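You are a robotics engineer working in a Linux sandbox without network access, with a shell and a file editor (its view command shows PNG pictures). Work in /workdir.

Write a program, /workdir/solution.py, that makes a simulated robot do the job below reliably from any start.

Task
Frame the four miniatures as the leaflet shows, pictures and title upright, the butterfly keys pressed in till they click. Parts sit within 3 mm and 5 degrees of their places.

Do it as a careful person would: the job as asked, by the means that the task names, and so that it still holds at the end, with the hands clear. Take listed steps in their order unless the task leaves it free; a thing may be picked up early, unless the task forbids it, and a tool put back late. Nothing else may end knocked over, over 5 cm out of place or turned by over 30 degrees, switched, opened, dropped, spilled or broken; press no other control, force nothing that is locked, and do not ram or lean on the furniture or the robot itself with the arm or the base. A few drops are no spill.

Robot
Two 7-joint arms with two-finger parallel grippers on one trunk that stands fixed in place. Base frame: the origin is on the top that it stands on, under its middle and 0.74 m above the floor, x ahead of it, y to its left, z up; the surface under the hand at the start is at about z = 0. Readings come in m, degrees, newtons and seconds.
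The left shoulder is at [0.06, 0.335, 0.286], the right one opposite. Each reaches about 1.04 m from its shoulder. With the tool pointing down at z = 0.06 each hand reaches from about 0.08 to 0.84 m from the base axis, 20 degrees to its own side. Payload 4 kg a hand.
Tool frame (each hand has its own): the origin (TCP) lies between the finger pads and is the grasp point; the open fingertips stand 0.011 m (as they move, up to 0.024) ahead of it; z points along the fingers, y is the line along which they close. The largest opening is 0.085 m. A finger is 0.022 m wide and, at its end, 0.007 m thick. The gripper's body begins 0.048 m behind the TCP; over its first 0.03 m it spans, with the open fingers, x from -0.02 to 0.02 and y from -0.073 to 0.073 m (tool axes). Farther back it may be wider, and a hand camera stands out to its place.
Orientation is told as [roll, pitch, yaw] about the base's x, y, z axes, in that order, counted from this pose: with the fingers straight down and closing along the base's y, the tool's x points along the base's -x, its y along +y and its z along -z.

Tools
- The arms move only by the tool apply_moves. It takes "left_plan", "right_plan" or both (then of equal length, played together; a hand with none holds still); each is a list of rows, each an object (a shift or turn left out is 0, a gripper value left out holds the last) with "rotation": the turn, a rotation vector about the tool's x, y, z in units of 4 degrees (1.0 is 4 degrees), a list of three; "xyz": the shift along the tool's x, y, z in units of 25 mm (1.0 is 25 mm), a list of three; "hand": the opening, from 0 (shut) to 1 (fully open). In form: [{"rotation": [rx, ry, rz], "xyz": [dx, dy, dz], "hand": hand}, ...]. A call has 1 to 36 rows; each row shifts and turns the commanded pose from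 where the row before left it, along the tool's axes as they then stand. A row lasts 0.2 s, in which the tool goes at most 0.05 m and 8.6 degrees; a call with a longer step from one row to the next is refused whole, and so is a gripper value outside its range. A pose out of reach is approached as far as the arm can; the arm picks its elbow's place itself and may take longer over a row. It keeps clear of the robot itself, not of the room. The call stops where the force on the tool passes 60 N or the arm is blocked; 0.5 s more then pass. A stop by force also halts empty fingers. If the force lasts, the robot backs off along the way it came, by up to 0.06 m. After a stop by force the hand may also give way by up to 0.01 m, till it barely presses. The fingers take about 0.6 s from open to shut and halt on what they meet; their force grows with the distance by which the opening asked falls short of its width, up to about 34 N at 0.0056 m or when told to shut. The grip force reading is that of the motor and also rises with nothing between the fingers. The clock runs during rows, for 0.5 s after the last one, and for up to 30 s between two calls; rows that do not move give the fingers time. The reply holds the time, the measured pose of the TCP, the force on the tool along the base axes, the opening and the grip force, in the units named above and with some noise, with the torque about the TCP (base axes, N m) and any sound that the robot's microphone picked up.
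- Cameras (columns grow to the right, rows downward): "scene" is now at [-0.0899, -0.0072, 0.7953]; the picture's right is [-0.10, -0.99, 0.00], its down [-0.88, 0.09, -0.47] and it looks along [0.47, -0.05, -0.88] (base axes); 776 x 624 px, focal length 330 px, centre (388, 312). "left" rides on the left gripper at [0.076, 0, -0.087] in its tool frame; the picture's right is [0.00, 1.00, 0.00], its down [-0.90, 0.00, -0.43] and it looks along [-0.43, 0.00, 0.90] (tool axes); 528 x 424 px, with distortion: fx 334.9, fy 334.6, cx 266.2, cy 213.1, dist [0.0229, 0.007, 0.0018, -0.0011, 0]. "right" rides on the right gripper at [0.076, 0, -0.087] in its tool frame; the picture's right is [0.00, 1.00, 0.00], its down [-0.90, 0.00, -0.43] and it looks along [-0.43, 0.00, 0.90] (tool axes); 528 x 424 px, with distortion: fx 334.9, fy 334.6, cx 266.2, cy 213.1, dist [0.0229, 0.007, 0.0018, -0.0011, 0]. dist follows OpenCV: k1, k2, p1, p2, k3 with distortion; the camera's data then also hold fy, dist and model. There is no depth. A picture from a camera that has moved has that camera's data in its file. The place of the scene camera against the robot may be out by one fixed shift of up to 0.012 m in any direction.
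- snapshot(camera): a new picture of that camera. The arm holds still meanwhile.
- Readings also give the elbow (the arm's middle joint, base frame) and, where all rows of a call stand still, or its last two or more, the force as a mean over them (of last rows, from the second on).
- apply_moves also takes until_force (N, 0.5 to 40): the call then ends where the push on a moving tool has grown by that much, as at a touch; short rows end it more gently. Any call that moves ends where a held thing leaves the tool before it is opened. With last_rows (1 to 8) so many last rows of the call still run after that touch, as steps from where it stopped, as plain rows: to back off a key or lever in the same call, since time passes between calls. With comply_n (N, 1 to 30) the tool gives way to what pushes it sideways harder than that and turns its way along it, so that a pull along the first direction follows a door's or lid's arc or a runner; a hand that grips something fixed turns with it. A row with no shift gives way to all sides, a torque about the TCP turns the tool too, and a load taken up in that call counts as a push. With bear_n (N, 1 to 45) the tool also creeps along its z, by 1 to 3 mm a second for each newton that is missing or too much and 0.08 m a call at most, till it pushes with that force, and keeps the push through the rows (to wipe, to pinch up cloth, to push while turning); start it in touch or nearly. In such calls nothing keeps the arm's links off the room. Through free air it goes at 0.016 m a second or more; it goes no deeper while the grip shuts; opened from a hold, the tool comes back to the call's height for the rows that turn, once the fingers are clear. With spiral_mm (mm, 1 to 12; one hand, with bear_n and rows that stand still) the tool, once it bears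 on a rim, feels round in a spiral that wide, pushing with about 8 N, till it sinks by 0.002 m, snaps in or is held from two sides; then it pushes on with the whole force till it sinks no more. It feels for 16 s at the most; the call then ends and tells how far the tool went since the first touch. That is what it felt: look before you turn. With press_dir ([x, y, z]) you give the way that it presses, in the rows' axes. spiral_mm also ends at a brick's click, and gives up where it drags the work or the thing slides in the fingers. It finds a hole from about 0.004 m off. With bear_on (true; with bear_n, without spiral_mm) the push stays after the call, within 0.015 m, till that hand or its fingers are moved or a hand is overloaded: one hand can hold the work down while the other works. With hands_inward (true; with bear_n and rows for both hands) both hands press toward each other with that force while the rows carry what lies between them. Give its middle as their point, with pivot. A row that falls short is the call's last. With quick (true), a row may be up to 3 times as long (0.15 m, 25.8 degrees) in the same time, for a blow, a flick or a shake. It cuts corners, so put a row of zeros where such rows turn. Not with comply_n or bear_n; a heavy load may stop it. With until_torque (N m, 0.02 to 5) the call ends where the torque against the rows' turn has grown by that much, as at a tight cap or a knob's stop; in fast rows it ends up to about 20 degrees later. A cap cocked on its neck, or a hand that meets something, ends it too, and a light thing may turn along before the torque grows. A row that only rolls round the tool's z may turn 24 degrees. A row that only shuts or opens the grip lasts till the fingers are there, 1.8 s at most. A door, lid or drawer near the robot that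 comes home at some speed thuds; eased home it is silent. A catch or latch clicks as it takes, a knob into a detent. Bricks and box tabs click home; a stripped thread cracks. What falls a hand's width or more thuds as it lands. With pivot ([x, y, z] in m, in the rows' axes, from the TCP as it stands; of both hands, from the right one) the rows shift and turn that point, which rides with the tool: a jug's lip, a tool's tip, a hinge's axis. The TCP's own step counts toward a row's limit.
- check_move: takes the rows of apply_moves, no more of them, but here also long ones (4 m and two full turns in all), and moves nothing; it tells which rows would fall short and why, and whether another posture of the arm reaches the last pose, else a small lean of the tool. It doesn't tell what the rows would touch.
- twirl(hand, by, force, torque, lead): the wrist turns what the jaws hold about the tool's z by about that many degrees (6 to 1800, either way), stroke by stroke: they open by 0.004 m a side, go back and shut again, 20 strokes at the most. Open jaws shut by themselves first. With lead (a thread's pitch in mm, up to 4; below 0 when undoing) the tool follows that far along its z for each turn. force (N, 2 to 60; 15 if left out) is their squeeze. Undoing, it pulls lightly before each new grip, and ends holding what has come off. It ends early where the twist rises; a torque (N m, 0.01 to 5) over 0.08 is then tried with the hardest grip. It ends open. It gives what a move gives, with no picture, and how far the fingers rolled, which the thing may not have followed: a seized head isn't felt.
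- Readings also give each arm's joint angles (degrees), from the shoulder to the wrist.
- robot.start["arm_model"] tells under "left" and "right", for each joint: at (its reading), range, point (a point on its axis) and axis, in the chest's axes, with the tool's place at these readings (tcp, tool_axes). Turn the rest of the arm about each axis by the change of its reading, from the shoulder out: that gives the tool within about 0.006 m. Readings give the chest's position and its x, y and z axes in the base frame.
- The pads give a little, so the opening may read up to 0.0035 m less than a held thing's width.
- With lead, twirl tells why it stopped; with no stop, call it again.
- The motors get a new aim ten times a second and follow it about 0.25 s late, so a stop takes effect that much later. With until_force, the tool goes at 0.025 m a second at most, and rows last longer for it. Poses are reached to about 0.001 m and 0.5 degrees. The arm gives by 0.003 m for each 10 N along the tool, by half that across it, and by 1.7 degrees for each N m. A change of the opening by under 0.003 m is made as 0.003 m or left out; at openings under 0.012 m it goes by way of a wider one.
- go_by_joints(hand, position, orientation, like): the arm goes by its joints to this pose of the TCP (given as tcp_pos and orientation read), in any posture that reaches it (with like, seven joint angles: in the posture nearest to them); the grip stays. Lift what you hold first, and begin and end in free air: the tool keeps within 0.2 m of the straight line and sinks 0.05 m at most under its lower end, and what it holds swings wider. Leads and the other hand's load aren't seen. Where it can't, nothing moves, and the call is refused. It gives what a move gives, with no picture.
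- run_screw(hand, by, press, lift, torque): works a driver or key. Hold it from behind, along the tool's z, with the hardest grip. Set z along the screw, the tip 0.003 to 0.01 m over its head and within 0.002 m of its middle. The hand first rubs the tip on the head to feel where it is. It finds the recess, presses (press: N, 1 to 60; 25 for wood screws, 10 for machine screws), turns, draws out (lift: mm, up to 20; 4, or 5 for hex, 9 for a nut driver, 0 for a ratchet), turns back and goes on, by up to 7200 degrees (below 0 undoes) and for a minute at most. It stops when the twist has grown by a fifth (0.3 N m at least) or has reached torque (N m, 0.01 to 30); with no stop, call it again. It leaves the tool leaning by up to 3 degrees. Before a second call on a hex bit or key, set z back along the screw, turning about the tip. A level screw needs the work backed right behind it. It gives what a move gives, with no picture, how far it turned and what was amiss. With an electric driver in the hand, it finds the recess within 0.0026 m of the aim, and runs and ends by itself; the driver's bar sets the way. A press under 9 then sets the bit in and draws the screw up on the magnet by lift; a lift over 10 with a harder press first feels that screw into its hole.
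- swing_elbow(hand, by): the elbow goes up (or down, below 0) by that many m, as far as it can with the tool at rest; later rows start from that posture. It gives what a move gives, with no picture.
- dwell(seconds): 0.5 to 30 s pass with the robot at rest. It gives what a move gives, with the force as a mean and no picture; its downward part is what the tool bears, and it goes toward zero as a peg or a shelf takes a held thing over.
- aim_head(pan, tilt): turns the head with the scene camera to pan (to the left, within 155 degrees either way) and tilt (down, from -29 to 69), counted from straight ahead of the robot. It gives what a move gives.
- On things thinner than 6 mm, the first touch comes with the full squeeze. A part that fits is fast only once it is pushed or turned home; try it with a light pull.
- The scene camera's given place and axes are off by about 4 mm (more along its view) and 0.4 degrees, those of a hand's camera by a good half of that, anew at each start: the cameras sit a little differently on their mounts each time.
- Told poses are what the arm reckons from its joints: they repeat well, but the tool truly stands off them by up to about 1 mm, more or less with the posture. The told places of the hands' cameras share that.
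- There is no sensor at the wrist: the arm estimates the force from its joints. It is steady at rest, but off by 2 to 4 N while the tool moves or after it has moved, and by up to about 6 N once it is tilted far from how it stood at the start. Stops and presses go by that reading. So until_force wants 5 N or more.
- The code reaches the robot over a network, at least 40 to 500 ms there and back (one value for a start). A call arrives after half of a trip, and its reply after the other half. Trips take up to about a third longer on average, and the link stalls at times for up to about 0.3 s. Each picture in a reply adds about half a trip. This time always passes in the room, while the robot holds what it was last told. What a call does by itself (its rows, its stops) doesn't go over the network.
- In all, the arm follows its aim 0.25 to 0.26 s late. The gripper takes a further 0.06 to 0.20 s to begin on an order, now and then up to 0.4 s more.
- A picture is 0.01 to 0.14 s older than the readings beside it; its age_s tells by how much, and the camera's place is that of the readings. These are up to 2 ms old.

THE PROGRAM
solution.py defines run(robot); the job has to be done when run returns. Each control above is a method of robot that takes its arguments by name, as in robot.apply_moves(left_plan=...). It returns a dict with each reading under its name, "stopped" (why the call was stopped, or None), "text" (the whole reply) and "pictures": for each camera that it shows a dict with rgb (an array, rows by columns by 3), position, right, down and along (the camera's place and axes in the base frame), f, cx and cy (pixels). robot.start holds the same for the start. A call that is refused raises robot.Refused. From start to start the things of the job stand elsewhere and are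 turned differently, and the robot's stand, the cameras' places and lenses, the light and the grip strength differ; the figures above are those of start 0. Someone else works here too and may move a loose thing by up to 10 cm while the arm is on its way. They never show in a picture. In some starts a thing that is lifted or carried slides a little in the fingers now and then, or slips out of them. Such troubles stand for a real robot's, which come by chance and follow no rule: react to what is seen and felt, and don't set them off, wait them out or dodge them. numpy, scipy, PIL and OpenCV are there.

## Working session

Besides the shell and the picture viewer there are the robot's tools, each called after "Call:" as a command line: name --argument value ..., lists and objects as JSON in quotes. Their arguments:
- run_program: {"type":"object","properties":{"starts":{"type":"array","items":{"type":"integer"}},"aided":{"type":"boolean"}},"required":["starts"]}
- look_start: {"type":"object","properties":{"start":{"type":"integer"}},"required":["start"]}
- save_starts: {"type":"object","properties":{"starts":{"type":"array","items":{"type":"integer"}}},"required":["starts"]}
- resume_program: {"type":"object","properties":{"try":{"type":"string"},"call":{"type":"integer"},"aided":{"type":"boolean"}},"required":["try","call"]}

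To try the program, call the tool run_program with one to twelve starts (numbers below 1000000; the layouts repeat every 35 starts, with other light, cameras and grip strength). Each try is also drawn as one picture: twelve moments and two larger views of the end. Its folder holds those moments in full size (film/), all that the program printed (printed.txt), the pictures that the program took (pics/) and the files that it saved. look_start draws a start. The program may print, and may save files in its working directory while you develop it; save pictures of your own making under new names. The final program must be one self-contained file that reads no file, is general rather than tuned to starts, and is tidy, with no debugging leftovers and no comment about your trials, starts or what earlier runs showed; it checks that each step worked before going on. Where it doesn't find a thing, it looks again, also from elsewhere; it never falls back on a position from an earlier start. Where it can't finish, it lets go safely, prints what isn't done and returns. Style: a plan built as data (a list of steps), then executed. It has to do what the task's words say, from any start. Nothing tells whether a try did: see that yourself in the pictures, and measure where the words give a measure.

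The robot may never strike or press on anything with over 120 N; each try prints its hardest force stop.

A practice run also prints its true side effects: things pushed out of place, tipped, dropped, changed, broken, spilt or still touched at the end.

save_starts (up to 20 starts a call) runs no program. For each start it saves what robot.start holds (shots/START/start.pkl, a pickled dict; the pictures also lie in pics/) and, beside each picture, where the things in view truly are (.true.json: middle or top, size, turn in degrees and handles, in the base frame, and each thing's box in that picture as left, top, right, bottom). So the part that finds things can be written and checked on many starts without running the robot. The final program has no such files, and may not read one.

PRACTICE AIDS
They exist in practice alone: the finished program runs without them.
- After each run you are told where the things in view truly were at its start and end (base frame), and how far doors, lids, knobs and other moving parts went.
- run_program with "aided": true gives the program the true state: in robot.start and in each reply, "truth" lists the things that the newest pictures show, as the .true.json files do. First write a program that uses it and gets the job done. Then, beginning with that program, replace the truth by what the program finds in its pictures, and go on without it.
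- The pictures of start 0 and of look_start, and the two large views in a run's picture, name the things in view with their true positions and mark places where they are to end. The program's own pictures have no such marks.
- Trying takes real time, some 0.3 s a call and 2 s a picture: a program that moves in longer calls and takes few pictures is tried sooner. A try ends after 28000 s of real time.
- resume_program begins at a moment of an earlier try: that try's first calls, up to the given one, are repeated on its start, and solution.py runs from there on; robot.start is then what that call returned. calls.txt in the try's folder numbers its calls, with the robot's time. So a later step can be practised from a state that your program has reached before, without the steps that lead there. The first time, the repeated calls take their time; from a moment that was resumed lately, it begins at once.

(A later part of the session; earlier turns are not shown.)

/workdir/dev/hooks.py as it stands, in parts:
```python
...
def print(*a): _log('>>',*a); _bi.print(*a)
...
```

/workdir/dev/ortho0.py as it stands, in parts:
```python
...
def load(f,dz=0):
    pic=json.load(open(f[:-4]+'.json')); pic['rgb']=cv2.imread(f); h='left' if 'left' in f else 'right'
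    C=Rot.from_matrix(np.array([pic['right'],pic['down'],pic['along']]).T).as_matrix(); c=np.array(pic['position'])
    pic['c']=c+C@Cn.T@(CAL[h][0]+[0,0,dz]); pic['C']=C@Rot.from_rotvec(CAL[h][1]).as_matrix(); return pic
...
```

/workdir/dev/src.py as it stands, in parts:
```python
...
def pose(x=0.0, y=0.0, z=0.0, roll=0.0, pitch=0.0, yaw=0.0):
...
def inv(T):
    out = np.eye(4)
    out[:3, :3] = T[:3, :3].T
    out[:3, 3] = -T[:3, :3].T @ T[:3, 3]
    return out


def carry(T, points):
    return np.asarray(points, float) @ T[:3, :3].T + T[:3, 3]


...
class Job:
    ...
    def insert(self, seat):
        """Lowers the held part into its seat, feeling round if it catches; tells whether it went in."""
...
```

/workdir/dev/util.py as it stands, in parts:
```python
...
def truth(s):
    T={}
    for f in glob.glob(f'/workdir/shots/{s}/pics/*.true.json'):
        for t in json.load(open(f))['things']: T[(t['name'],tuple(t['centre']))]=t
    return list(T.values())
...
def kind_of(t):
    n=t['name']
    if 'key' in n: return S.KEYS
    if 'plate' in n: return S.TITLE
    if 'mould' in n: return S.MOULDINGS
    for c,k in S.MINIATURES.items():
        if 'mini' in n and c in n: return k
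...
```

Call:
run_program --starts '[20,21,22,23,24,25,26,27,28,29,30,31]'

```text
start 20: the program ran to its end; ended at 3144 s after 1381 calls; force stops 0; side effects: none; picture: runs/023_start20/film.png
truly, at the start (base frame, m): green miniature painting middle [0.103, -0.017, 0.006], turned 68.0 degrees; yellow miniature painting middle [0.399, -0.531, 0.006], turned 38.0 degrees; red miniature painting middle [0.251, -0.463, 0.006], turned -105.0 degrees; blue miniature painting middle [0.351, -0.095, 0.006], turned -127.0 degrees; pinned moulding middle [0.541, -0.653, 0.016], turned 173.0 degrees; moulding middle [0.382, 0.045, 0.011], turned -14.0 degrees; moulding middle [0.197, -0.558, 0.011], turned -165.0 degrees; moulding middle [0.432, 0.163, 0.011], turned 178.0 degrees; title plate middle [0.579, -0.586, 0.005], turned 9.0 degrees; butterfly key middle [0.247, 0.134, 0.007], turned -173.0 degrees; butterfly key middle [0.215, -0.072, 0.007], turned -163.0 degrees; butterfly key middle [0.504, -0.211, 0.007], turned 75.0 degrees; sketchbook middle [0.355, -0.825, 0.009], turned -95.0 degrees; leaflet middle [0.648, -0.314, 0.133], turned -89.0 degrees; masking tape roll middle [0.675, -0.84, 0.012], turned -90.0 degrees; frame back middle [0.345, -0.27, 0.015], turned -90.0 degrees
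truly, at the end (base frame, m): green miniature painting middle [0.38, -0.234, 0.021], turned -90.0 degrees; yellow miniature painting middle [0.38, -0.305, 0.021], turned -90.0 degrees; red miniature painting middle [0.308, -0.233, 0.021], turned -90.0 degrees; blue miniature painting middle [0.309, -0.306, 0.021], turned -90.0 degrees; pinned moulding middle [0.248, -0.269, 0.031], turned -90.0 degrees; moulding middle [0.344, -0.366, 0.026], turned 0.0 degrees; moulding middle [0.344, -0.173, 0.026], turned -180.0 degrees; moulding middle [0.44, -0.269, 0.026], turned 90.0 degrees; title plate middle [0.572, -0.647, 0.005], turned -45.0 degrees; butterfly key middle [0.44, -0.365, 0.034], turned 0.0 degrees; butterfly key middle [0.167, -0.402, 0.007], turned -47.0 degrees; butterfly key middle [0.248, -0.173, 0.034], turned -179.0 degrees; butterfly key middle [0.441, -0.173, 0.034], turned 90.0 degrees; sketchbook middle [0.355, -0.825, 0.009], turned -95.0 degrees
fit the top moulding: the moulding slipped out of the fingers
fit the top right key: the butterfly key slipped out of the fingers
fit the bottom right key: no butterfly key is to be found within reach
fit the bottom right key: no butterfly key is to be found within reach
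fit the bottom right key: no butterfly key is to be found within reach
fit the bottom right key: no butterfly key is to be found within reach
fit the bottom right key: no butterfly key is to be found within reach
fit the bottom right key: no butterfly key is to be found within reach
fit the bottom right key: no butterfly key is to be found within reach
fit the bottom right key: no butterfly key is to be found within reach
Not done: fit the bottom right key; press the bottom right key; fit the title plate; look over the frame

start 21: the program ran to its end; ended at 14 s after 9 calls; force stops 0; side effects: none; picture: runs/023_start21/film.png
truly, at the start (base frame, m): green miniature painting middle [0.358, 0.162, 0.006], turned -94.0 degrees; yellow miniature painting middle [0.616, 0.055, 0.006], turned -72.0 degrees; red miniature painting middle [0.601, -0.09, 0.006], turned -60.0 degrees; blue miniature painting middle [0.251, 0.149, 0.006], turned 17.0 degrees; pinned moulding middle [0.821, -0.039, 0.016], turned 104.0 degrees; moulding middle [0.147, -0.023, 0.011], turned 86.0 degrees; moulding middle [0.712, -0.073, 0.011], turned 104.0 degrees; moulding middle [0.252, -0.266, 0.011], turned 23.0 degrees; title plate middle [0.625, 0.167, 0.005], turned -98.0 degrees; butterfly key middle [0.401, -0.164, 0.007], turned 17.0 degrees; butterfly key middle [0.219, -0.015, 0.007], turned -141.0 degrees; butterfly key middle [0.272, -0.152, 0.007], turned 59.0 degrees; butterfly key middle [0.205, 0.036, 0.007], turned 9.0 degrees; leaflet middle [0.42, 0.319, 0.133], turned 0.0 degrees; frame back middle [0.42, -0.005, 0.015], turned 0.0 degrees
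truly, at the end (base frame, m): green miniature painting middle [0.358, 0.162, 0.006], turned -94.0 degrees; yellow miniature painting middle [0.616, 0.055, 0.006], turned -72.0 degrees; red miniature painting middle [0.601, -0.09, 0.006], turned -60.0 degrees; blue miniature painting middle [0.251, 0.149, 0.006], turned 17.0 degrees; pinned moulding middle [0.821, -0.039, 0.016], turned 104.0 degrees; moulding middle [0.147, -0.023, 0.011], turned 86.0 degrees; moulding middle [0.712, -0.073, 0.011], turned 104.0 degrees; moulding middle [0.252, -0.266, 0.011], turned 23.0 degrees; title plate middle [0.625, 0.167, 0.005], turned -98.0 degrees; butterfly key middle [0.401, -0.164, 0.007], turned 17.0 degrees; butterfly key middle [0.219, -0.015, 0.007], turned -141.0 degrees; butterfly key middle [0.272, -0.152, 0.007], turned 59.0 degrees; butterfly key middle [0.205, 0.036, 0.007], turned 9.0 degrees; leaflet middle [0.42, 0.319, 0.133], turned 0.0 degrees; frame back middle [0.42, -0.005, 0.015], turned 0.0 degrees
find the frame: the arm was stopped on its way
find the frame: the arm was stopped on its way
find the frame: the arm was stopped on its way
stand clear: the arm was stopped on its way
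stand clear: the arm was stopped on its way
stand clear: the arm was stopped on its way
Not done: find the frame; set up the left camera; set up the right camera; find the parts; fit the green miniature; fit the yellow miniature; fit the red miniature; fit the blue miniature; fit the pinned moulding; fit the right moulding; fit the top moulding; fit the left moulding; fit the top right key; press the top right key; fit the top left key; press the top left key; fit the bottom left key; press the bottom left key; fit the bottom right key; press the bottom right key; fit the title plate; look over the frame

start 22: the program ran to its end; ended at 762 s after 304 calls; force stops 0; side effects: none; picture: runs/023_start22/film.png
truly, at the start (base frame, m): yellow miniature painting middle [0.203, -0.042, 0.006], turned 89.0 degrees; red miniature painting middle [0.458, 0.167, 0.006], turned 2.0 degrees; blue miniature painting middle [0.4, 0.358, 0.006], turned -84.0 degrees; pinned moulding middle [0.271, -0.275, 0.016], turned 6.0 degrees; moulding middle [0.37, 0.433, 0.011], turned -2.0 degrees; moulding middle [0.398, -0.175, 0.011], turned -11.0 degrees; moulding middle [0.358, 0.542, 0.011], turned -20.0 degrees; title plate middle [0.571, -0.245, 0.005], turned 88.0 degrees; butterfly key middle [0.097, 0.235, 0.007], turned -61.0 degrees; butterfly key middle [0.152, 0.171, 0.007], turned -162.0 degrees; butterfly key middle [0.195, 0.28, 0.007], turned -3.0 degrees; frame back middle [0.295, 0.13, 0.015], turned -90.0 degrees; brush tin middle [0.638, 0.717, 0.101], turned -90.0 degrees; leaflet middle [0.615, 0.121, 0.133], turned -90.0 degrees; shut pencil case middle [0.315, 0.685, 0.017], turned -82.0 degrees
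truly, at the end (base frame, m): green miniature painting middle [0.33, 0.166, 0.021], turned -90.0 degrees; yellow miniature painting middle [0.331, 0.095, 0.021], turned -90.0 degrees; red miniature painting middle [0.258, 0.167, 0.021], turned -90.0 degrees; blue miniature painting middle [0.259, 0.095, 0.021], turned -90.0 degrees; pinned moulding middle [0.198, 0.13, 0.031], turned -90.0 degrees; moulding middle [0.391, 0.13, 0.026], turned 90.0 degrees; moulding middle [0.295, 0.227, 0.026], turned 180.0 degrees; moulding middle [0.295, 0.034, 0.026], turned 0.0 degrees; title plate middle [0.198, 0.13, 0.042], turned -90.0 degrees; butterfly key middle [0.198, 0.034, 0.034], turned -90.0 degrees; butterfly key middle [0.199, 0.227, 0.034], turned 180.0 degrees; butterfly key middle [0.391, 0.226, 0.034], turned 91.0 degrees; butterfly key middle [0.391, 0.034, 0.034], turned 0.0 degrees; shut pencil case middle [0.315, 0.685, 0.017], turned -82.0 degrees; sketchbook middle [0.305, -0.765, 0.009], turned -85.0 degrees
fit the green miniature: the green miniature is no longer where it was
fit the title plate: the title plate slipped out of the fingers
The miniatures are framed.

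start 23: the program ran to its end; ended at 609 s after 297 calls; force stops 0; side effects: none; picture: runs/023_start23/film.png
truly, at the start (base frame, m): green miniature painting middle [0.429, 0.134, 0.006], turned -70.0 degrees; yellow miniature painting middle [0.612, -0.367, 0.006], turned 18.0 degrees; red miniature painting middle [0.203, -0.32, 0.006], turned -30.0 degrees; blue miniature painting middle [0.52, 0.144, 0.006], turned 95.0 degrees; pinned moulding middle [0.283, -0.483, 0.016], turned -5.0 degrees; moulding middle [0.367, 0.242, 0.011], turned -2.0 degrees; moulding middle [0.293, -0.413, 0.011], turned 4.0 degrees; moulding middle [0.403, 0.354, 0.011], turned -175.0 degrees; title plate middle [0.506, -0.244, 0.005], turned 150.0 degrees; butterfly key middle [0.177, 0.025, 0.007], turned 95.0 degrees; butterfly key middle [0.36, 0.074, 0.007], turned 116.0 degrees; butterfly key middle [0.322, 0.123, 0.007], turned 70.0 degrees; butterfly key middle [0.198, 0.306, 0.007], turned 143.0 degrees; frame back middle [0.345, -0.07, 0.015], turned -90.0 degrees; shut pencil case middle [0.365, 0.485, 0.017], turned -82.0 degrees; leaflet middle [0.668, -0.054, 0.133], turned -91.0 degrees
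truly, at the end (base frame, m): green miniature painting middle [0.381, -0.035, 0.021], turned -90.0 degrees; yellow miniature painting middle [0.381, -0.107, 0.021], turned -90.0 degrees; red miniature painting middle [0.308, -0.035, 0.021], turned -90.0 degrees; blue miniature painting middle [0.309, -0.107, 0.021], turned -90.0 degrees; pinned moulding middle [0.249, -0.071, 0.031], turned -90.0 degrees; moulding middle [0.345, -0.167, 0.026], turned 0.0 degrees; moulding middle [0.441, -0.071, 0.026], turned 90.0 degrees; moulding middle [0.345, 0.025, 0.026], turned -180.0 degrees; title plate middle [0.249, -0.071, 0.042], turned -90.0 degrees; butterfly key middle [0.441, -0.167, 0.034], turned -180.0 degrees; butterfly key middle [0.249, -0.167, 0.034], turned 90.0 degrees; butterfly key middle [0.441, 0.025, 0.034], turned 90.0 degrees; butterfly key middle [0.249, 0.025, 0.034], turned 180.0 degrees; sketchbook middle [0.355, -0.625, 0.009], turned -95.0 degrees; shut pencil case middle [0.365, 0.485, 0.017], turned -82.0 degrees
fit the left moulding: the moulding slipped out of the fingers
The miniatures are framed.

start 24: the program ran to its end; ended at 1294 s after 573 calls; force stops 0; side effects: none; picture: runs/023_start24/film.png
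truly, at the start (base frame, m): green miniature painting middle [0.145, -0.044, 0.006], turned 94.0 degrees; yellow miniature painting middle [0.569, -0.644, 0.006], turned -27.0 degrees; red miniature painting middle [0.397, -0.656, 0.006], turned 21.0 degrees; blue miniature painting middle [0.524, 0.005, 0.006], turned 177.0 degrees; pinned moulding middle [0.299, -0.457, 0.016], turned 16.0 degrees; moulding middle [0.341, 0.036, 0.011], turned -8.0 degrees; moulding middle [0.204, -0.555, 0.011], turned -179.0 degrees; moulding middle [0.314, 0.154, 0.011], turned -161.0 degrees; title plate middle [0.417, -0.57, 0.005], turned -155.0 degrees; butterfly key middle [0.212, -0.109, 0.007], turned 143.0 degrees; butterfly key middle [0.249, -0.028, 0.007], turned 32.0 degrees; butterfly key middle [0.444, -0.063, 0.007], turned -133.0 degrees; butterfly key middle [0.193, -0.203, 0.007], turned 57.0 degrees; sketchbook middle [0.355, -0.825, 0.009], turned -95.0 degrees; leaflet middle [0.654, -0.284, 0.133], turned -95.0 degrees; masking tape roll middle [0.675, -0.84, 0.012], turned -90.0 degrees
truly, at the end (base frame, m): green miniature painting middle [0.38, -0.235, 0.021], turned -90.0 degrees; yellow miniature painting middle [0.381, -0.307, 0.021], turned -90.0 degrees; red miniature painting middle [0.308, -0.234, 0.021], turned -90.0 degrees; blue miniature painting middle [0.309, -0.307, 0.021], turned -90.0 degrees; pinned moulding middle [0.248, -0.271, 0.031], turned -90.0 degrees; moulding middle [0.345, -0.367, 0.026], turned 0.0 degrees; moulding middle [0.441, -0.271, 0.026], turned 90.0 degrees; moulding middle [0.344, -0.175, 0.026], turned -180.0 degrees; title plate middle [0.248, -0.271, 0.042], turned -90.0 degrees; butterfly key middle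 [0.248, -0.175, 0.034], turned -179.0 degrees; butterfly key middle [0.441, -0.367, 0.034], turned -180.0 degrees; butterfly key middle [0.44, -0.175, 0.034], turned -90.0 degrees; butterfly key middle [0.249, -0.367, 0.034], turned 90.0 degrees; sketchbook middle [0.355, -0.825, 0.009], turned -95.0 degrees
fit the green miniature: the green miniature is no longer where it was
fit the yellow miniature: the yellow miniature slipped out of the fingers
fit the red miniature: the red miniature slipped out of the fingers
fit the blue miniature: the blue miniature slipped out of the fingers
fit the blue miniature: the blue miniature does not sit in its place
fit the top right key: the butterfly key slipped out of the fingers
fit the top right key: the butterfly key slipped out of the fingers
fit the top right key: the butterfly key slipped out of the fingers
fit the title plate: the title plate slipped out of the fingers
The miniatures are framed.

start 25: the program ran to its end; ended at 561 s after 276 calls; force stops 0; side effects: none; picture: runs/023_start25/film.png
truly, at the start (base frame, m): green miniature painting middle [0.298, 0.164, 0.006], turned 27.0 degrees; yellow miniature painting middle [0.121, -0.225, 0.006], turned -140.0 degrees; red miniature painting middle [0.511, 0.031, 0.006], turned 81.0 degrees; blue miniature painting middle [0.503, 0.28, 0.006], turned 24.0 degrees; pinned moulding middle [0.239, -0.431, 0.016], turned -21.0 degrees; moulding middle [0.336, 0.242, 0.011], turned 5.0 degrees; moulding middle [0.312, -0.232, 0.011], turned 176.0 degrees; moulding middle [0.3, 0.325, 0.011], turned -170.0 degrees; title plate middle [0.607, -0.416, 0.005], turned 126.0 degrees; butterfly key middle [0.521, 0.11, 0.007], turned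 -74.0 degrees; butterfly key middle [0.489, 0.188, 0.007], turned -23.0 degrees; butterfly key middle [0.137, -0.002, 0.007], turned 31.0 degrees; butterfly key middle [0.173, -0.062, 0.007], turned -91.0 degrees; frame back middle [0.345, -0.07, 0.015], turned -90.0 degrees; leaflet middle [0.664, -0.056, 0.133], turned -90.0 degrees; shut pencil case middle [0.365, 0.485, 0.017], turned -82.0 degrees
truly, at the end (base frame, m): green miniature painting middle [0.381, -0.035, 0.021], turned -90.0 degrees; yellow miniature painting middle [0.381, -0.107, 0.021], turned -90.0 degrees; red miniature painting middle [0.308, -0.035, 0.021], turned -90.0 degrees; blue miniature painting middle [0.309, -0.107, 0.021], turned -90.0 degrees; pinned moulding middle [0.248, -0.071, 0.031], turned -90.0 degrees; moulding middle [0.345, -0.166, 0.026], turned 0.0 degrees; moulding middle [0.344, 0.026, 0.026], turned -179.0 degrees; moulding middle [0.441, -0.07, 0.026], turned 90.0 degrees; title plate middle [0.249, -0.07, 0.042], turned -90.0 degrees; butterfly key middle [0.248, 0.025, 0.034], turned -1.0 degrees; butterfly key middle [0.249, -0.167, 0.034], turned -90.0 degrees; sketchbook middle [0.355, -0.625, 0.009], turned -95.0 degrees; shut pencil case middle [0.365, 0.485, 0.017], turned -82.0 degrees
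fit the top left key: the butterfly key does not sit in its place
The miniatures are framed.

start 26: the program ran to its end; ended at 811 s after 462 calls; force stops 0; side effects: none; picture: runs/023_start26/film.png
truly, at the start (base frame, m): green miniature painting middle [0.25, 0.104, 0.006], turned 77.0 degrees; yellow miniature painting middle [0.132, -0.134, 0.006], turned -34.0 degrees; red miniature painting middle [0.414, -0.239, 0.006], turned 160.0 degrees; blue miniature painting middle [0.516, 0.17, 0.006], turned -140.0 degrees; pinned moulding middle [0.238, -0.474, 0.016], turned 12.0 degrees; moulding middle [0.294, 0.242, 0.011], turned 2.0 degrees; moulding middle [0.413, -0.321, 0.011], turned -5.0 degrees; moulding middle [0.384, 0.325, 0.011], turned 168.0 degrees; title plate middle [0.576, -0.434, 0.005], turned 134.0 degrees; butterfly key middle [0.138, -0.019, 0.007], turned -132.0 degrees; butterfly key middle [0.096, 0.159, 0.007], turned -94.0 degrees; butterfly key middle [0.498, -0.094, 0.007], turned 103.0 degrees; butterfly key middle [0.133, 0.095, 0.007], turned 106.0 degrees; leaflet middle [0.653, -0.133, 0.133], turned -91.0 degrees; frame back middle [0.345, -0.07, 0.015], turned -90.0 degrees; shut pencil case middle [0.365, 0.485, 0.017], turned -82.0 degrees
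truly, at the end (base frame, m): green miniature painting middle [0.381, -0.035, 0.021], turned -90.0 degrees; yellow miniature painting middle [0.381, -0.106, 0.021], turned -90.0 degrees; red miniature painting middle [0.309, -0.034, 0.021], turned -90.0 degrees; blue miniature painting middle [0.31, -0.106, 0.021], turned -90.0 degrees; pinned moulding middle [0.249, -0.07, 0.031], turned -90.0 degrees; moulding middle [0.345, -0.166, 0.026], turned 0.0 degrees; moulding middle [0.441, -0.07, 0.026], turned 90.0 degrees; moulding middle [0.345, 0.026, 0.026], turned -180.0 degrees; title plate middle [0.249, -0.07, 0.042], turned -90.0 degrees; butterfly key middle [0.249, -0.166, 0.034], turned -90.0 degrees; butterfly key middle [0.441, 0.026, 0.034], turned -90.0 degrees; butterfly key middle [0.249, 0.026, 0.034], turned -180.0 degrees; butterfly key middle [0.441, -0.166, 0.034], turned -1.0 degrees; sketchbook middle [0.355, -0.625, 0.009], turned -95.0 degrees; shut pencil case middle [0.365, 0.485, 0.017], turned -82.0 degrees
fit the yellow miniature: no yellow miniature is to be found within reach
fit the yellow miniature: the yellow miniature does not sit in its place
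The miniatures are framed.

start 27: the program ran to its end; ended at 575 s after 265 calls; force stops 0; side effects: none; picture: runs/023_start27/film.png
truly, at the start (base frame, m): green miniature painting middle [0.137, 0.036, 0.006], turned -43.0 degrees; yellow miniature painting middle [0.432, -0.339, 0.006], turned -140.0 degrees; red miniature painting middle [0.515, -0.251, 0.006], turned -97.0 degrees; blue miniature painting middle [0.514, 0.219, 0.006], turned -95.0 degrees; pinned moulding middle [0.272, -0.462, 0.016], turned 0.0 degrees; moulding middle [0.329, 0.168, 0.011], turned 4.0 degrees; moulding middle [0.232, -0.328, 0.011], turned 152.0 degrees; moulding middle [0.359, 0.295, 0.011], turned 26.0 degrees; title plate middle [0.524, -0.394, 0.005], turned 50.0 degrees; butterfly key middle [0.217, 0.102, 0.007], turned 61.0 degrees; butterfly key middle [0.157, 0.188, 0.007], turned 96.0 degrees; butterfly key middle [0.405, 0.112, 0.007], turned -6.0 degrees; butterfly key middle [0.267, 0.11, 0.007], turned 48.0 degrees; frame back middle [0.345, -0.07, 0.015], turned -90.0 degrees; leaflet middle [0.666, -0.09, 0.133], turned -90.0 degrees; shut pencil case middle [0.365, 0.485, 0.017], turned -82.0 degrees
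truly, at the end (base frame, m): green miniature painting middle [0.382, -0.034, 0.021], turned -91.0 degrees; yellow miniature painting middle [0.382, -0.106, 0.021], turned -90.0 degrees; red miniature painting middle [0.309, -0.034, 0.021], turned -90.0 degrees; blue miniature painting middle [0.31, -0.106, 0.021], turned -90.0 degrees; pinned moulding middle [0.249, -0.07, 0.031], turned -90.0 degrees; moulding middle [0.345, -0.166, 0.026], turned 0.0 degrees; moulding middle [0.346, 0.026, 0.026], turned -180.0 degrees; moulding middle [0.442, -0.07, 0.026], turned 90.0 degrees; title plate middle [0.25, -0.07, 0.042], turned -90.0 degrees; butterfly key middle [0.25, 0.026, 0.034], turned 0.0 degrees; butterfly key middle [0.249, -0.166, 0.034], turned 90.0 degrees; sketchbook middle [0.355, -0.625, 0.009], turned -95.0 degrees; shut pencil case middle [0.365, 0.485, 0.017], turned -82.0 degrees
The miniatures are framed.

start 28: the program ran to its end; ended at 604 s after 303 calls; force stops 0; side effects: none; picture: runs/023_start28/film.png
truly, at the start (base frame, m): green miniature painting middle [0.51, 0.006, 0.006], turned -8.0 degrees; yellow miniature painting middle [0.491, -0.282, 0.006], turned 33.0 degrees; red miniature painting middle [0.655, -0.368, 0.006], turned 3.0 degrees; blue miniature painting middle [0.28, 0.342, 0.006], turned -70.0 degrees; pinned moulding middle [0.27, -0.467, 0.016], turned 12.0 degrees; moulding middle [0.358, 0.215, 0.011], turned 4.0 degrees; moulding middle [0.328, -0.36, 0.011], turned -3.0 degrees; moulding middle [0.463, 0.298, 0.011], turned -7.0 degrees; title plate middle [0.531, -0.184, 0.005], turned 73.0 degrees; butterfly key middle [0.369, -0.238, 0.007], turned 161.0 degrees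; butterfly key middle [0.292, 0.091, 0.007], turned 16.0 degrees; butterfly key middle [0.182, 0.161, 0.007], turned 122.0 degrees; butterfly key middle [0.502, 0.157, 0.007], turned 42.0 degrees; leaflet middle [0.669, -0.07, 0.133], turned -90.0 degrees; frame back middle [0.345, -0.07, 0.015], turned -90.0 degrees; shut pencil case middle [0.365, 0.485, 0.017], turned -82.0 degrees
truly, at the end (base frame, m): green miniature painting middle [0.381, -0.035, 0.021], turned -90.0 degrees; yellow miniature painting middle [0.381, -0.107, 0.021], turned -90.0 degrees; red miniature painting middle [0.31, -0.035, 0.021], turned -90.0 degrees; blue miniature painting middle [0.31, -0.107, 0.021], turned -90.0 degrees; pinned moulding middle [0.249, -0.07, 0.031], turned -90.0 degrees; moulding middle [0.345, -0.166, 0.026], turned 0.0 degrees; moulding middle [0.441, -0.071, 0.026], turned 90.0 degrees; moulding middle [0.345, 0.026, 0.026], turned -180.0 degrees; title plate middle [0.25, -0.07, 0.042], turned -90.0 degrees; butterfly key middle [0.441, -0.166, 0.034], turned 180.0 degrees; butterfly key middle [0.249, 0.026, 0.034], turned 0.0 degrees; butterfly key middle [0.441, 0.025, 0.034], turned 90.0 degrees; butterfly key middle [0.249, -0.166, 0.034], turned -89.0 degrees; sketchbook middle [0.355, -0.625, 0.009], turned -95.0 degrees; shut pencil case middle [0.365, 0.485, 0.017], turned -82.0 degrees
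fit the red miniature: there is no free way for the arm
fit the top right key: the butterfly key is no longer where it was
The miniatures are framed.

start 29: the program ran to its end; ended at 648 s after 318 calls; force stops 0; side effects: none; picture: runs/023_start29/film.png
truly, at the start (base frame, m): green miniature painting middle [0.331, 0.103, 0.006], turned -15.0 degrees; yellow miniature painting middle [0.399, -0.262, 0.006], turned 121.0 degrees; red miniature painting middle [0.435, -0.384, 0.006], turned 158.0 degrees; blue miniature painting middle [0.491, 0.115, 0.006], turned -162.0 degrees; pinned moulding middle [0.34, -0.504, 0.016], turned 2.0 degrees; moulding middle [0.377, 0.202, 0.011], turned 5.0 degrees; moulding middle [0.216, -0.261, 0.011], turned -175.0 degrees; moulding middle [0.321, 0.343, 0.011], turned 22.0 degrees; title plate middle [0.509, -0.054, 0.005], turned -58.0 degrees; butterfly key middle [0.195, -0.003, 0.007], turned -113.0 degrees; butterfly key middle [0.18, 0.131, 0.007], turned 118.0 degrees; butterfly key middle [0.19, -0.095, 0.007], turned 78.0 degrees; butterfly key middle [0.041, 0.153, 0.007], turned 65.0 degrees; leaflet middle [0.662, -0.102, 0.133], turned -89.0 degrees; frame back middle [0.345, -0.07, 0.015], turned -90.0 degrees; shut pencil case middle [0.365, 0.485, 0.017], turned -82.0 degrees
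truly, at the end (base frame, m): green miniature painting middle [0.38, -0.035, 0.021], turned -90.0 degrees; yellow miniature painting middle [0.38, -0.106, 0.021], turned -90.0 degrees; red miniature painting middle [0.308, -0.035, 0.021], turned -90.0 degrees; blue miniature painting middle [0.308, -0.106, 0.021], turned -90.0 degrees; pinned moulding middle [0.248, -0.07, 0.031], turned -90.0 degrees; moulding middle [0.344, -0.166, 0.026], turned 0.0 degrees; moulding middle [0.344, 0.026, 0.026], turned -180.0 degrees; moulding middle [0.44, -0.07, 0.026], turned 90.0 degrees; title plate middle [0.248, -0.07, 0.042], turned -90.0 degrees; butterfly key middle [0.44, 0.026, 0.034], turned -90.0 degrees; butterfly key middle [0.44, -0.166, 0.034], turned 0.0 degrees; butterfly key middle [0.248, -0.166, 0.034], turned 90.0 degrees; butterfly key middle [0.248, 0.026, 0.034], turned -2.0 degrees; sketchbook middle [0.355, -0.625, 0.009], turned -95.0 degrees; shut pencil case middle [0.365, 0.485, 0.017], turned -82.0 degrees
fit the right moulding: the moulding slipped out of the fingers
fit the right moulding: the moulding slipped out of the fingers
fit the left moulding: the moulding slipped out of the fingers
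The miniatures are framed.

start 30: the program ran to its end; ended at 609 s after 282 calls; force stops 0; side effects: none; picture: runs/023_start30/film.png
truly, at the start (base frame, m): green miniature painting middle [0.074, -0.204, 0.006], turned 51.0 degrees; yellow miniature painting middle [0.455, -0.477, 0.006], turned 95.0 degrees; red miniature painting middle [0.349, -0.516, 0.006], turned -20.0 degrees; blue miniature painting middle [0.469, -0.07, 0.006], turned 115.0 degrees; pinned moulding middle [0.303, -0.681, 0.016], turned 15.0 degrees; moulding middle [0.349, 0.09, 0.011], turned 16.0 degrees; moulding middle [0.303, -0.593, 0.011], turned -1.0 degrees; moulding middle [0.269, 0.177, 0.011], turned -4.0 degrees; title plate middle [0.464, -0.558, 0.005], turned -135.0 degrees; butterfly key middle [0.307, -0.072, 0.007], turned -122.0 degrees; butterfly key middle [0.092, -0.06, 0.007], turned 90.0 degrees; butterfly key middle [0.387, -0.111, 0.007], turned -170.0 degrees; butterfly key middle [0.211, -0.046, 0.007], turned 75.0 degrees; frame back middle [0.345, -0.27, 0.015], turned -90.0 degrees; leaflet middle [0.67, -0.281, 0.133], turned -89.0 degrees; shut pencil case middle [0.365, 0.285, 0.017], turned -82.0 degrees
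truly, at the end (base frame, m): green miniature painting middle [0.381, -0.235, 0.021], turned -90.0 degrees; yellow miniature painting middle [0.381, -0.307, 0.021], turned -90.0 degrees; red miniature painting middle [0.309, -0.235, 0.021], turned -90.0 degrees; blue miniature painting middle [0.309, -0.307, 0.021], turned -90.0 degrees; pinned moulding middle [0.249, -0.271, 0.031], turned -90.0 degrees; moulding middle [0.441, -0.271, 0.026], turned 90.0 degrees; moulding middle [0.345, -0.175, 0.026], turned -180.0 degrees; moulding middle [0.345, -0.367, 0.026], turned 0.0 degrees; title plate middle [0.248, -0.271, 0.042], turned -90.0 degrees; butterfly key middle [0.441, -0.366, 0.034], turned -180.0 degrees; butterfly key middle [0.249, -0.175, 0.034], turned -180.0 degrees; butterfly key middle [0.441, -0.175, 0.034], turned 90.0 degrees; butterfly key middle [0.249, -0.367, 0.034], turned -90.0 degrees; sketchbook middle [0.355, -0.825, 0.009], turned -95.0 degrees
The miniatures are framed.

start 31: the program ran to its end; ended at 201 s after 83 calls; force stops 0; side effects: none; picture: runs/023_start31/film.png
truly, at the start (base frame, m): green miniature painting middle [0.103, 0.091, 0.006], turned 89.0 degrees; yellow miniature painting middle [0.242, -0.292, 0.006], turned -60.0 degrees; red miniature painting middle [0.347, -0.245, 0.006], turned -53.0 degrees; blue miniature painting middle [0.52, 0.142, 0.006], turned 163.0 degrees; pinned moulding middle [0.333, -0.462, 0.016], turned 168.0 degrees; moulding middle [0.169, 0.242, 0.011], turned 178.0 degrees; moulding middle [0.244, -0.386, 0.011], turned 2.0 degrees; moulding middle [0.423, 0.363, 0.011], turned -176.0 degrees; title plate middle [0.571, -0.482, 0.005], turned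 -50.0 degrees; butterfly key middle [0.361, 0.144, 0.007], turned -170.0 degrees; butterfly key middle [0.385, 0.215, 0.007], turned -80.0 degrees; butterfly key middle [0.15, -0.15, 0.007], turned 7.0 degrees; butterfly key middle [0.413, 0.138, 0.007], turned 48.0 degrees; leaflet middle [0.622, -0.188, 0.133], turned -76.0 degrees; frame back middle [0.345, -0.07, 0.015], turned -90.0 degrees; shut pencil case middle [0.365, 0.485, 0.017], turned -82.0 degrees
truly, at the end (base frame, m): green miniature painting middle [0.381, -0.034, 0.021], turned -90.0 degrees; yellow miniature painting middle [0.381, -0.107, 0.021], turned -90.0 degrees; red miniature painting middle [0.309, -0.035, 0.021], turned -90.0 degrees; blue miniature painting middle [0.543, 0.067, 0.006], turned 164.0 degrees; pinned moulding middle [0.333, -0.462, 0.016], turned 168.0 degrees; moulding middle [0.169, 0.242, 0.011], turned 178.0 degrees; moulding middle [0.244, -0.386, 0.011], turned 2.0 degrees; moulding middle [0.423, 0.363, 0.011], turned -176.0 degrees; title plate middle [0.571, -0.482, 0.005], turned -50.0 degrees; butterfly key middle [0.361, 0.144, 0.007], turned -170.0 degrees; butterfly key middle [0.385, 0.215, 0.007], turned -80.0 degrees; butterfly key middle [0.15, -0.15, 0.007], turned 7.0 degrees; butterfly key middle [0.413, 0.138, 0.007], turned 48.0 degrees; sketchbook middle [0.355, -0.625, 0.009], turned -95.0 degrees; shut pencil case middle [0.365, 0.485, 0.017], turned -82.0 degrees
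fit the blue miniature: the blue miniature is no longer where it was
fit the blue miniature: there is no free way for the arm
fit the blue miniature: there is no free way for the arm
fit the blue miniature: there is no free way for the arm
fit the blue miniature: there is no free way for the arm
fit the blue miniature: there is no free way for the arm
fit the blue miniature: there is no free way for the arm
fit the blue miniature: there is no free way for the arm
Not done: fit the blue miniature; fit the pinned moulding; fit the right moulding; fit the top moulding; fit the left moulding; fit the top right key; press the top right key; fit the top left key; press the top left key; fit the bottom left key; press the bottom left key; fit the bottom right key; press the bottom right key; fit the title plate; look over the frame
```

```bash
cd /workdir && ls runs/023_start21 runs/023_start21/pics && cat runs/023_start21/calls.txt | cut -c1-400
```

```text
runs/023_start21:
calls.txt
film
film.png
pics
printed.txt
solution.py

runs/023_start21/pics:
000_left.json
000_left.png
000_right.json
000_right.png
000_scene.json
000_scene.png
001_scene.json
001_scene.png
003_scene.json
003_scene.png
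005_scene.json
005_scene.png
1 0.1 s snapshot
2 4.5 s go_by_joints
3 4.7 s snapshot
4 6.7 s go_by_joints
5 6.9 s snapshot
6 8.9 s go_by_joints
7 10.5 s go_by_joints
8 12.1 s go_by_joints
9 13.6 s go_by_joints
```

View /workdir/runs/023_start21/film.png

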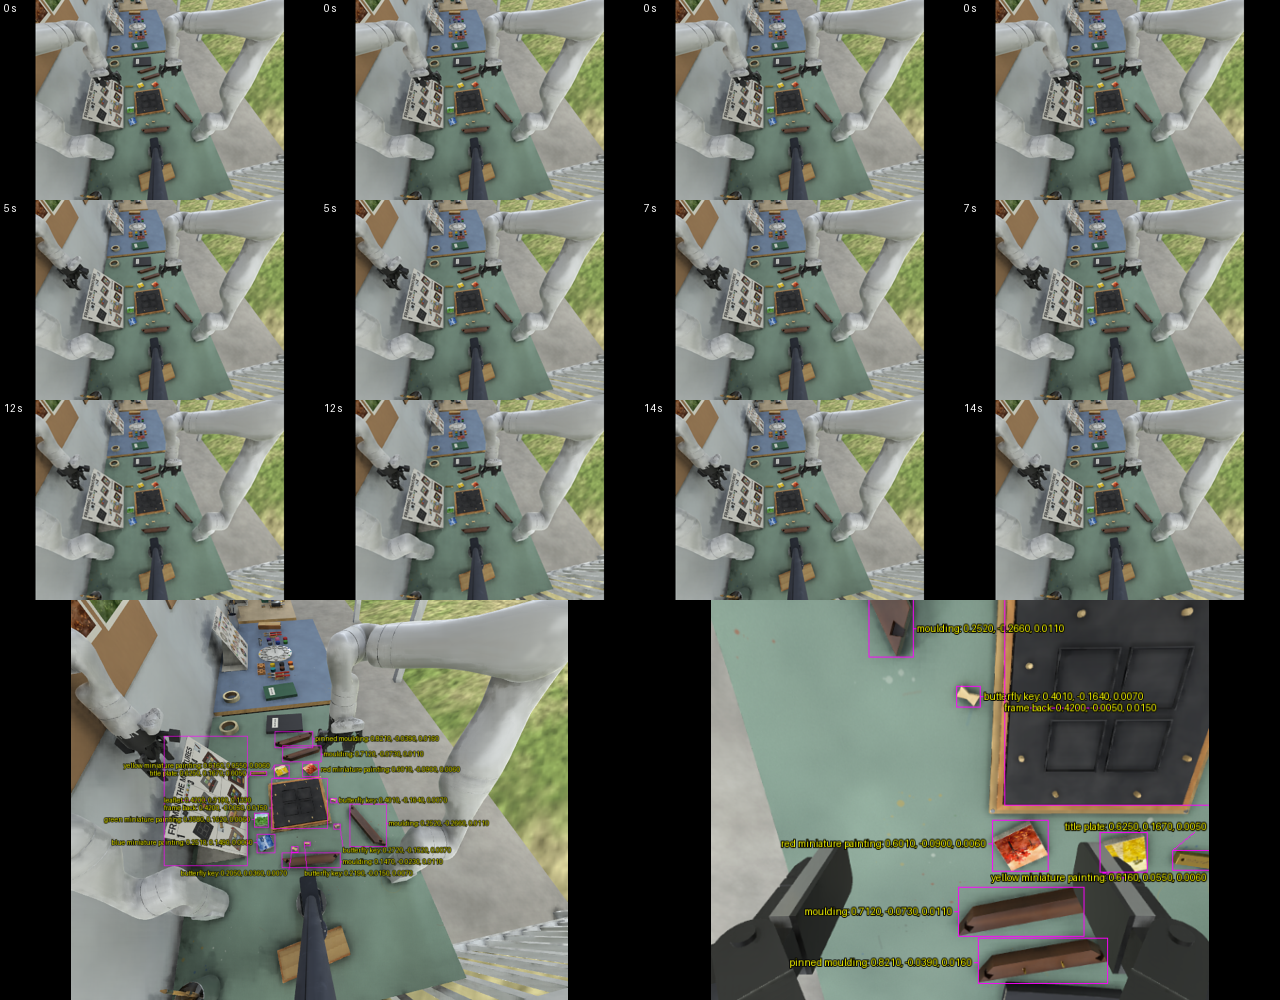

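Call:
save_starts --starts '[20,21,22,23,24,25,26,27,28,29,30,31]'

```text
shots/20: start.pkl, pics/000_scene.true.json, pics/000_right.true.json, pics/000_left.true.json
shots/21: start.pkl, pics/000_scene.true.json, pics/000_right.true.json, pics/000_left.true.json
shots/22: start.pkl, pics/000_scene.true.json, pics/000_right.true.json, pics/000_left.true.json
shots/23: start.pkl, pics/000_scene.true.json, pics/000_right.true.json, pics/000_left.true.json
shots/24: start.pkl, pics/000_scene.true.json, pics/000_right.true.json, pics/000_left.true.json
shots/25: start.pkl, pics/000_scene.true.json, pics/000_right.true.json, pics/000_left.true.json
shots/26: start.pkl, pics/000_scene.true.json, pics/000_right.true.json, pics/000_left.true.json
shots/27: start.pkl, pics/000_scene.true.json, pics/000_right.true.json, pics/000_left.true.json
shots/28: start.pkl, pics/000_scene.true.json, pics/000_right.true.json, pics/000_left.true.json
shots/29: start.pkl, pics/000_scene.true.json, pics/000_right.true.json, pics/000_left.true.json
shots/30: start.pkl, pics/000_scene.true.json, pics/000_right.true.json, pics/000_left.true.json
shots/31: start.pkl, pics/000_scene.true.json, pics/000_right.true.json, pics/000_left.true.json
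```

View /workdir/shots/21/pics/000_scene.png

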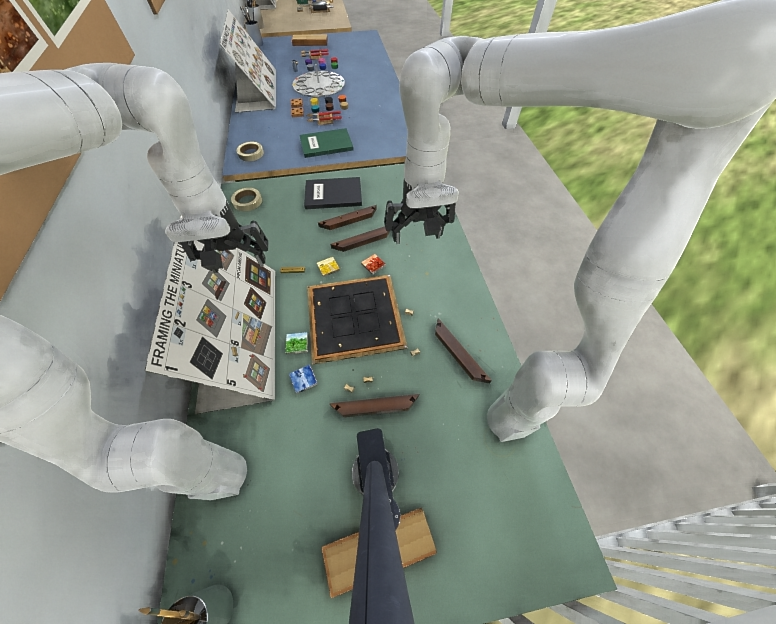

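```bash
cd /workdir && python3 - <<'E'
import sys; sys.path.insert(0,'dev')
from util import *
for s in range(32):
    st=pickle.load(open(f'shots/{s}/start.pkl','rb')); T=truth(s)
    b=[t for t in T if t['name']=='frame back']; l=[t for t in T if t['name']=='leaflet']
    print(s,[(t['centre'][:2],t['yaw']) for t in b+l],st['head pan, tilt'],np.round(st['left_tcp_pos'],2).tolist(),np.round(st['right_tcp_pos'],2).tolist())
st=pickle.load(open('shots/21/start.pkl','rb'))
print({k:v for k,v in st.items() if k not in('pictures','arm_model','text')})
for t in truth(21): print(t['name'],t['centre'],t['yaw'],t.get('size'))
print('--- fixed things in the board frame')
seen={}
for s in range(32):
    T=truth(s); b=[t for t in T if t['name']=='frame back']
    if not b: continue
    B=pose(b[0]['centre'][0]*1000,b[0]['centre'][1]*1000,0,yaw=b[0]['yaw'])
    for t in T:
        if kind_of(t) is None and t['name'] not in('frame back','leaflet'):
            seen.setdefault((t['name'],tuple(carry(inv(B),np.array(t['centre'])*1000).round()),(t['yaw']-b[0]['yaw'])%360,str(t.get('size'))),[]).append(s)
for k,v in sorted(seen.items()): print(k[0],np.array(k[1]),k[2],k[3],v)
E
```

```text
0 [([0.345, -0.07], -90.0), ([0.672, -0.054], -90.0)] [-5.9, 62.1] [0.43, 0.18, 0.3] [0.49, -0.24, 0.3]
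1 [([0.345, -0.07], -90.0), ([0.669, -0.07], -90.0)] [-4.4, 64.0] [0.46, 0.29, 0.33] [0.5, -0.2, 0.24]
2 [([0.345, -0.07], -90.0), ([0.666, -0.064], -90.0)] [-8.2, 60.5] [0.42, 0.19, 0.27] [0.44, -0.15, 0.33]
3 [([0.345, 0.13], -90.0), ([0.67, 0.161], -90.0)] [18.8, 63.7] [0.45, 0.5, 0.35] [0.45, 0.09, 0.3]
4 [([0.345, -0.07], -90.0), ([0.669, -0.07], -90.0)] [-11.7, 67.2] [0.5, 0.21, 0.3] [0.45, -0.1, 0.27]
5 [([0.345, -0.07], -90.0), ([0.667, -0.073], -90.0)] [-8.5, 68.0] [0.48, 0.26, 0.27] [0.45, -0.07, 0.24]
6 [([0.345, -0.07], -90.0), ([0.665, -0.082], -90.0)] [-10.8, 68.0] [0.47, 0.27, 0.35] [0.49, -0.24, 0.27]
7 [([0.345, -0.07], -90.0), ([0.669, -0.07], -90.0)] [-2.8, 60.7] [0.52, 0.36, 0.31] [0.45, -0.09, 0.27]
8 [([0.345, -0.07], -90.0), ([0.64, -0.13], -84.0)] [-4.8, 63.9] [0.46, 0.29, 0.29] [0.46, -0.06, 0.27]
9 [([0.65, -0.067], -96.0)] [-14.7, 62.7] [0.47, 0.42, 0.26] [0.45, -0.08, 0.33]
10 [([0.345, -0.07], -90.0), ([0.668, -0.07], -91.0)] [-9.6, 60.5] [0.43, 0.17, 0.35] [0.44, -0.13, 0.32]
11 [([0.657, -0.243], -89.0)] [-35.8, 65.5] [0.54, -0.0, 0.28] [0.52, -0.57, 0.24]
12 [([0.345, 0.13], -90.0), ([0.669, 0.13], -90.0)] [12.1, 62.8] [0.43, 0.45, 0.31] [0.38, 0.01, 0.3]
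13 [([0.345, -0.27], -90.0), ([0.666, -0.311], -89.0)] [-31.9, 63.4] [0.45, -0.08, 0.31] [0.42, -0.62, 0.28]
14 [([0.345, -0.07], -90.0), ([0.669, -0.07], -90.0)] [-6.8, 53.5] [0.44, 0.12, 0.28] [0.48, -0.25, 0.26]
15 [([0.345, 0.13], -90.0), ([0.667, 0.125], -92.0)] [17.0, 61.8] [0.47, 0.48, 0.24] [0.37, 0.05, 0.26]
16 [([0.345, 0.23], -90.0), ([0.669, 0.23], -90.0)] [28.6, 58.8] [0.41, 0.44, 0.34] [0.37, 0.05, 0.25]
17 [([0.345, -0.07], -90.0), ([0.671, -0.064], -90.0)] [-1.8, 61.2] [0.43, 0.17, 0.28] [0.43, -0.16, 0.34]
18 [([0.345, -0.07], -90.0), ([0.669, -0.07], -90.0)] [-2.6, 68.8] [0.49, 0.24, 0.28] [0.44, -0.15, 0.28]
19 [([0.345, -0.07], -90.0), ([0.669, -0.07], -90.0)] [-3.4, 68.8] [0.43, 0.17, 0.26] [0.42, -0.18, 0.31]
20 [([0.345, -0.27], -90.0), ([0.648, -0.314], -89.0)] [-22.9, 58.9] [0.54, -0.02, 0.32] [0.49, -0.6, 0.28]
21 [([0.42, -0.005], 0.0), ([0.42, 0.319], 0.0)] [-10.1, 57.5] [0.41, 0.21, 0.3] [0.43, -0.17, 0.29]
22 [([0.295, 0.13], -90.0), ([0.615, 0.121], -90.0)] [10.7, 63.4] [0.48, 0.58, 0.28] [0.37, 0.04, 0.27]
23 [([0.345, -0.07], -90.0), ([0.668, -0.054], -91.0)] [-8.4, 56.3] [0.47, 0.28, 0.25] [0.42, -0.18, 0.31]
24 [([0.654, -0.284], -95.0)] [-22.7, 58.0] [0.54, -0.05, 0.34] [0.47, -0.59, 0.25]
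25 [([0.345, -0.07], -90.0), ([0.664, -0.056], -90.0)] [-14.3, 65.3] [0.42, 0.18, 0.33] [0.42, -0.18, 0.31]
26 [([0.345, -0.07], -90.0), ([0.653, -0.133], -91.0)] [-5.1, 61.8] [0.42, 0.2, 0.35] [0.53, -0.25, 0.24]
27 [([0.345, -0.07], -90.0), ([0.666, -0.09], -90.0)] [-5.8, 61.8] [0.43, 0.17, 0.27] [0.44, -0.12, 0.25]
28 [([0.345, -0.07], -90.0), ([0.669, -0.07], -90.0)] [-5.6, 52.9] [0.43, 0.17, 0.25] [0.48, -0.26, 0.3]
29 [([0.345, -0.07], -90.0), ([0.662, -0.102], -89.0)] [-10.3, 66.6] [0.51, 0.19, 0.27] [0.44, -0.13, 0.32]
30 [([0.345, -0.27], -90.0), ([0.67, -0.281], -89.0)] [-26.7, 64.6] [0.38, -0.03, 0.28] [0.4, -0.43, 0.34]
31 [([0.345, -0.07], -90.0), ([0.622, -0.188], -76.0)] [-4.5, 59.9] [0.42, 0.18, 0.33] [0.49, -0.23, 0.28]
{'stopped': None, 'time_s': 0.0, 'left_tcp_pos': [0.4071, 0.2136, 0.2957], 'left_orientation': [0.0, 0.0, 0.0], 'left_wrist_force': [0.0, 0.0, 0.0], 'left_torque': [0.0, 0.0, 0.0], 'left_grip_width': 0.0851, 'left_finger_force': 0.1, 'left_joint angles': [0.4, 10.3, -21.4, 98.0, 3.9, 72.4, 157.3], 'left_elbow': [0.133, 0.3351, 0.7], 'right_tcp_pos': [0.4263, -0.1719, 0.2884], 'right_orientation': [0.0, 0.0, 0.0], 'right_wrist_force': [0.0, 0.0, 0.0], 'right_torque': [0.0, 0.0, 0.0], 'right_grip_width': 0.0851, 'right_finger_force': 0.1, 'right_joint angles': [-10.6, 19.3, -45.9, 93.0, 14.3, 73.7, 142.3], 'right_elbow': [0.191, -0.3619, 0.6839], 'chest position': [0.0, -0.0003, 0.2858], 'chest axes': [[1.0, 0.0, 0.0], [0.0, 1.0, 0.0], [0.0, 0.0, 1.0]], 'head pan, tilt': [-10.1, 57.5]}
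green miniature painting [0.358, 0.162, 0.006] -94.0 [0.056, 0.056, 0.012]
yellow miniature painting [0.616, 0.055, 0.006] -72.0 [0.056, 0.056, 0.012]
red miniature painting [0.601, -0.09, 0.006] -60.0 [0.056, 0.056, 0.012]
blue miniature painting [0.251, 0.149, 0.006] 17.0 [0.056, 0.056, 0.012]
pinned moulding [0.821, -0.039, 0.016] 104.0 [0.224, 0.032, 0.031]
moulding [0.147, -0.023, 0.011] 86.0 [0.224, 0.032, 0.022]
moulding [0.712, -0.073, 0.011] 104.0 [0.224, 0.032, 0.022]
moulding [0.252, -0.266, 0.011] 23.0 [0.224, 0.032, 0.022]
title plate [0.625, 0.167, 0.005] -98.0 [0.076, 0.018, 0.009]
butterfly key [0.401, -0.164, 0.007] 17.0 [0.024, 0.024, 0.013]
butterfly key [0.219, -0.015, 0.007] -141.0 [0.024, 0.024, 0.013]
butterfly key [0.272, -0.152, 0.007] 59.0 [0.024, 0.024, 0.013]
butterfly key [0.205, 0.036, 0.007] 9.0 [0.024, 0.024, 0.013]
leaflet [0.42, 0.319, 0.133] 0.0 [0.42, 0.193, 0.265]
frame back [0.42, -0.005, 0.015] 0.0 [0.224, 0.224, 0.018]
--- fixed things in the board frame
brush tin [-587.  343.  101.] 0.0 [0.079, 0.08, 0.201] [7, 18, 22]
masking tape roll [570. 330.  12.] 0.0 [0.104, 0.099, 0.024] [20]
shut pencil case [-555.   20.   17.] 8.0 [0.08, 0.21, 0.033] [0, 1, 2, 3, 4, 5, 6, 8, 12, 15, 17, 18, 19, 22, 23, 25, 26, 27, 28, 29, 30, 31]
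sketchbook [555.  10.   9.] 355.0 [0.149, 0.21, 0.018] [13, 16, 20]
```

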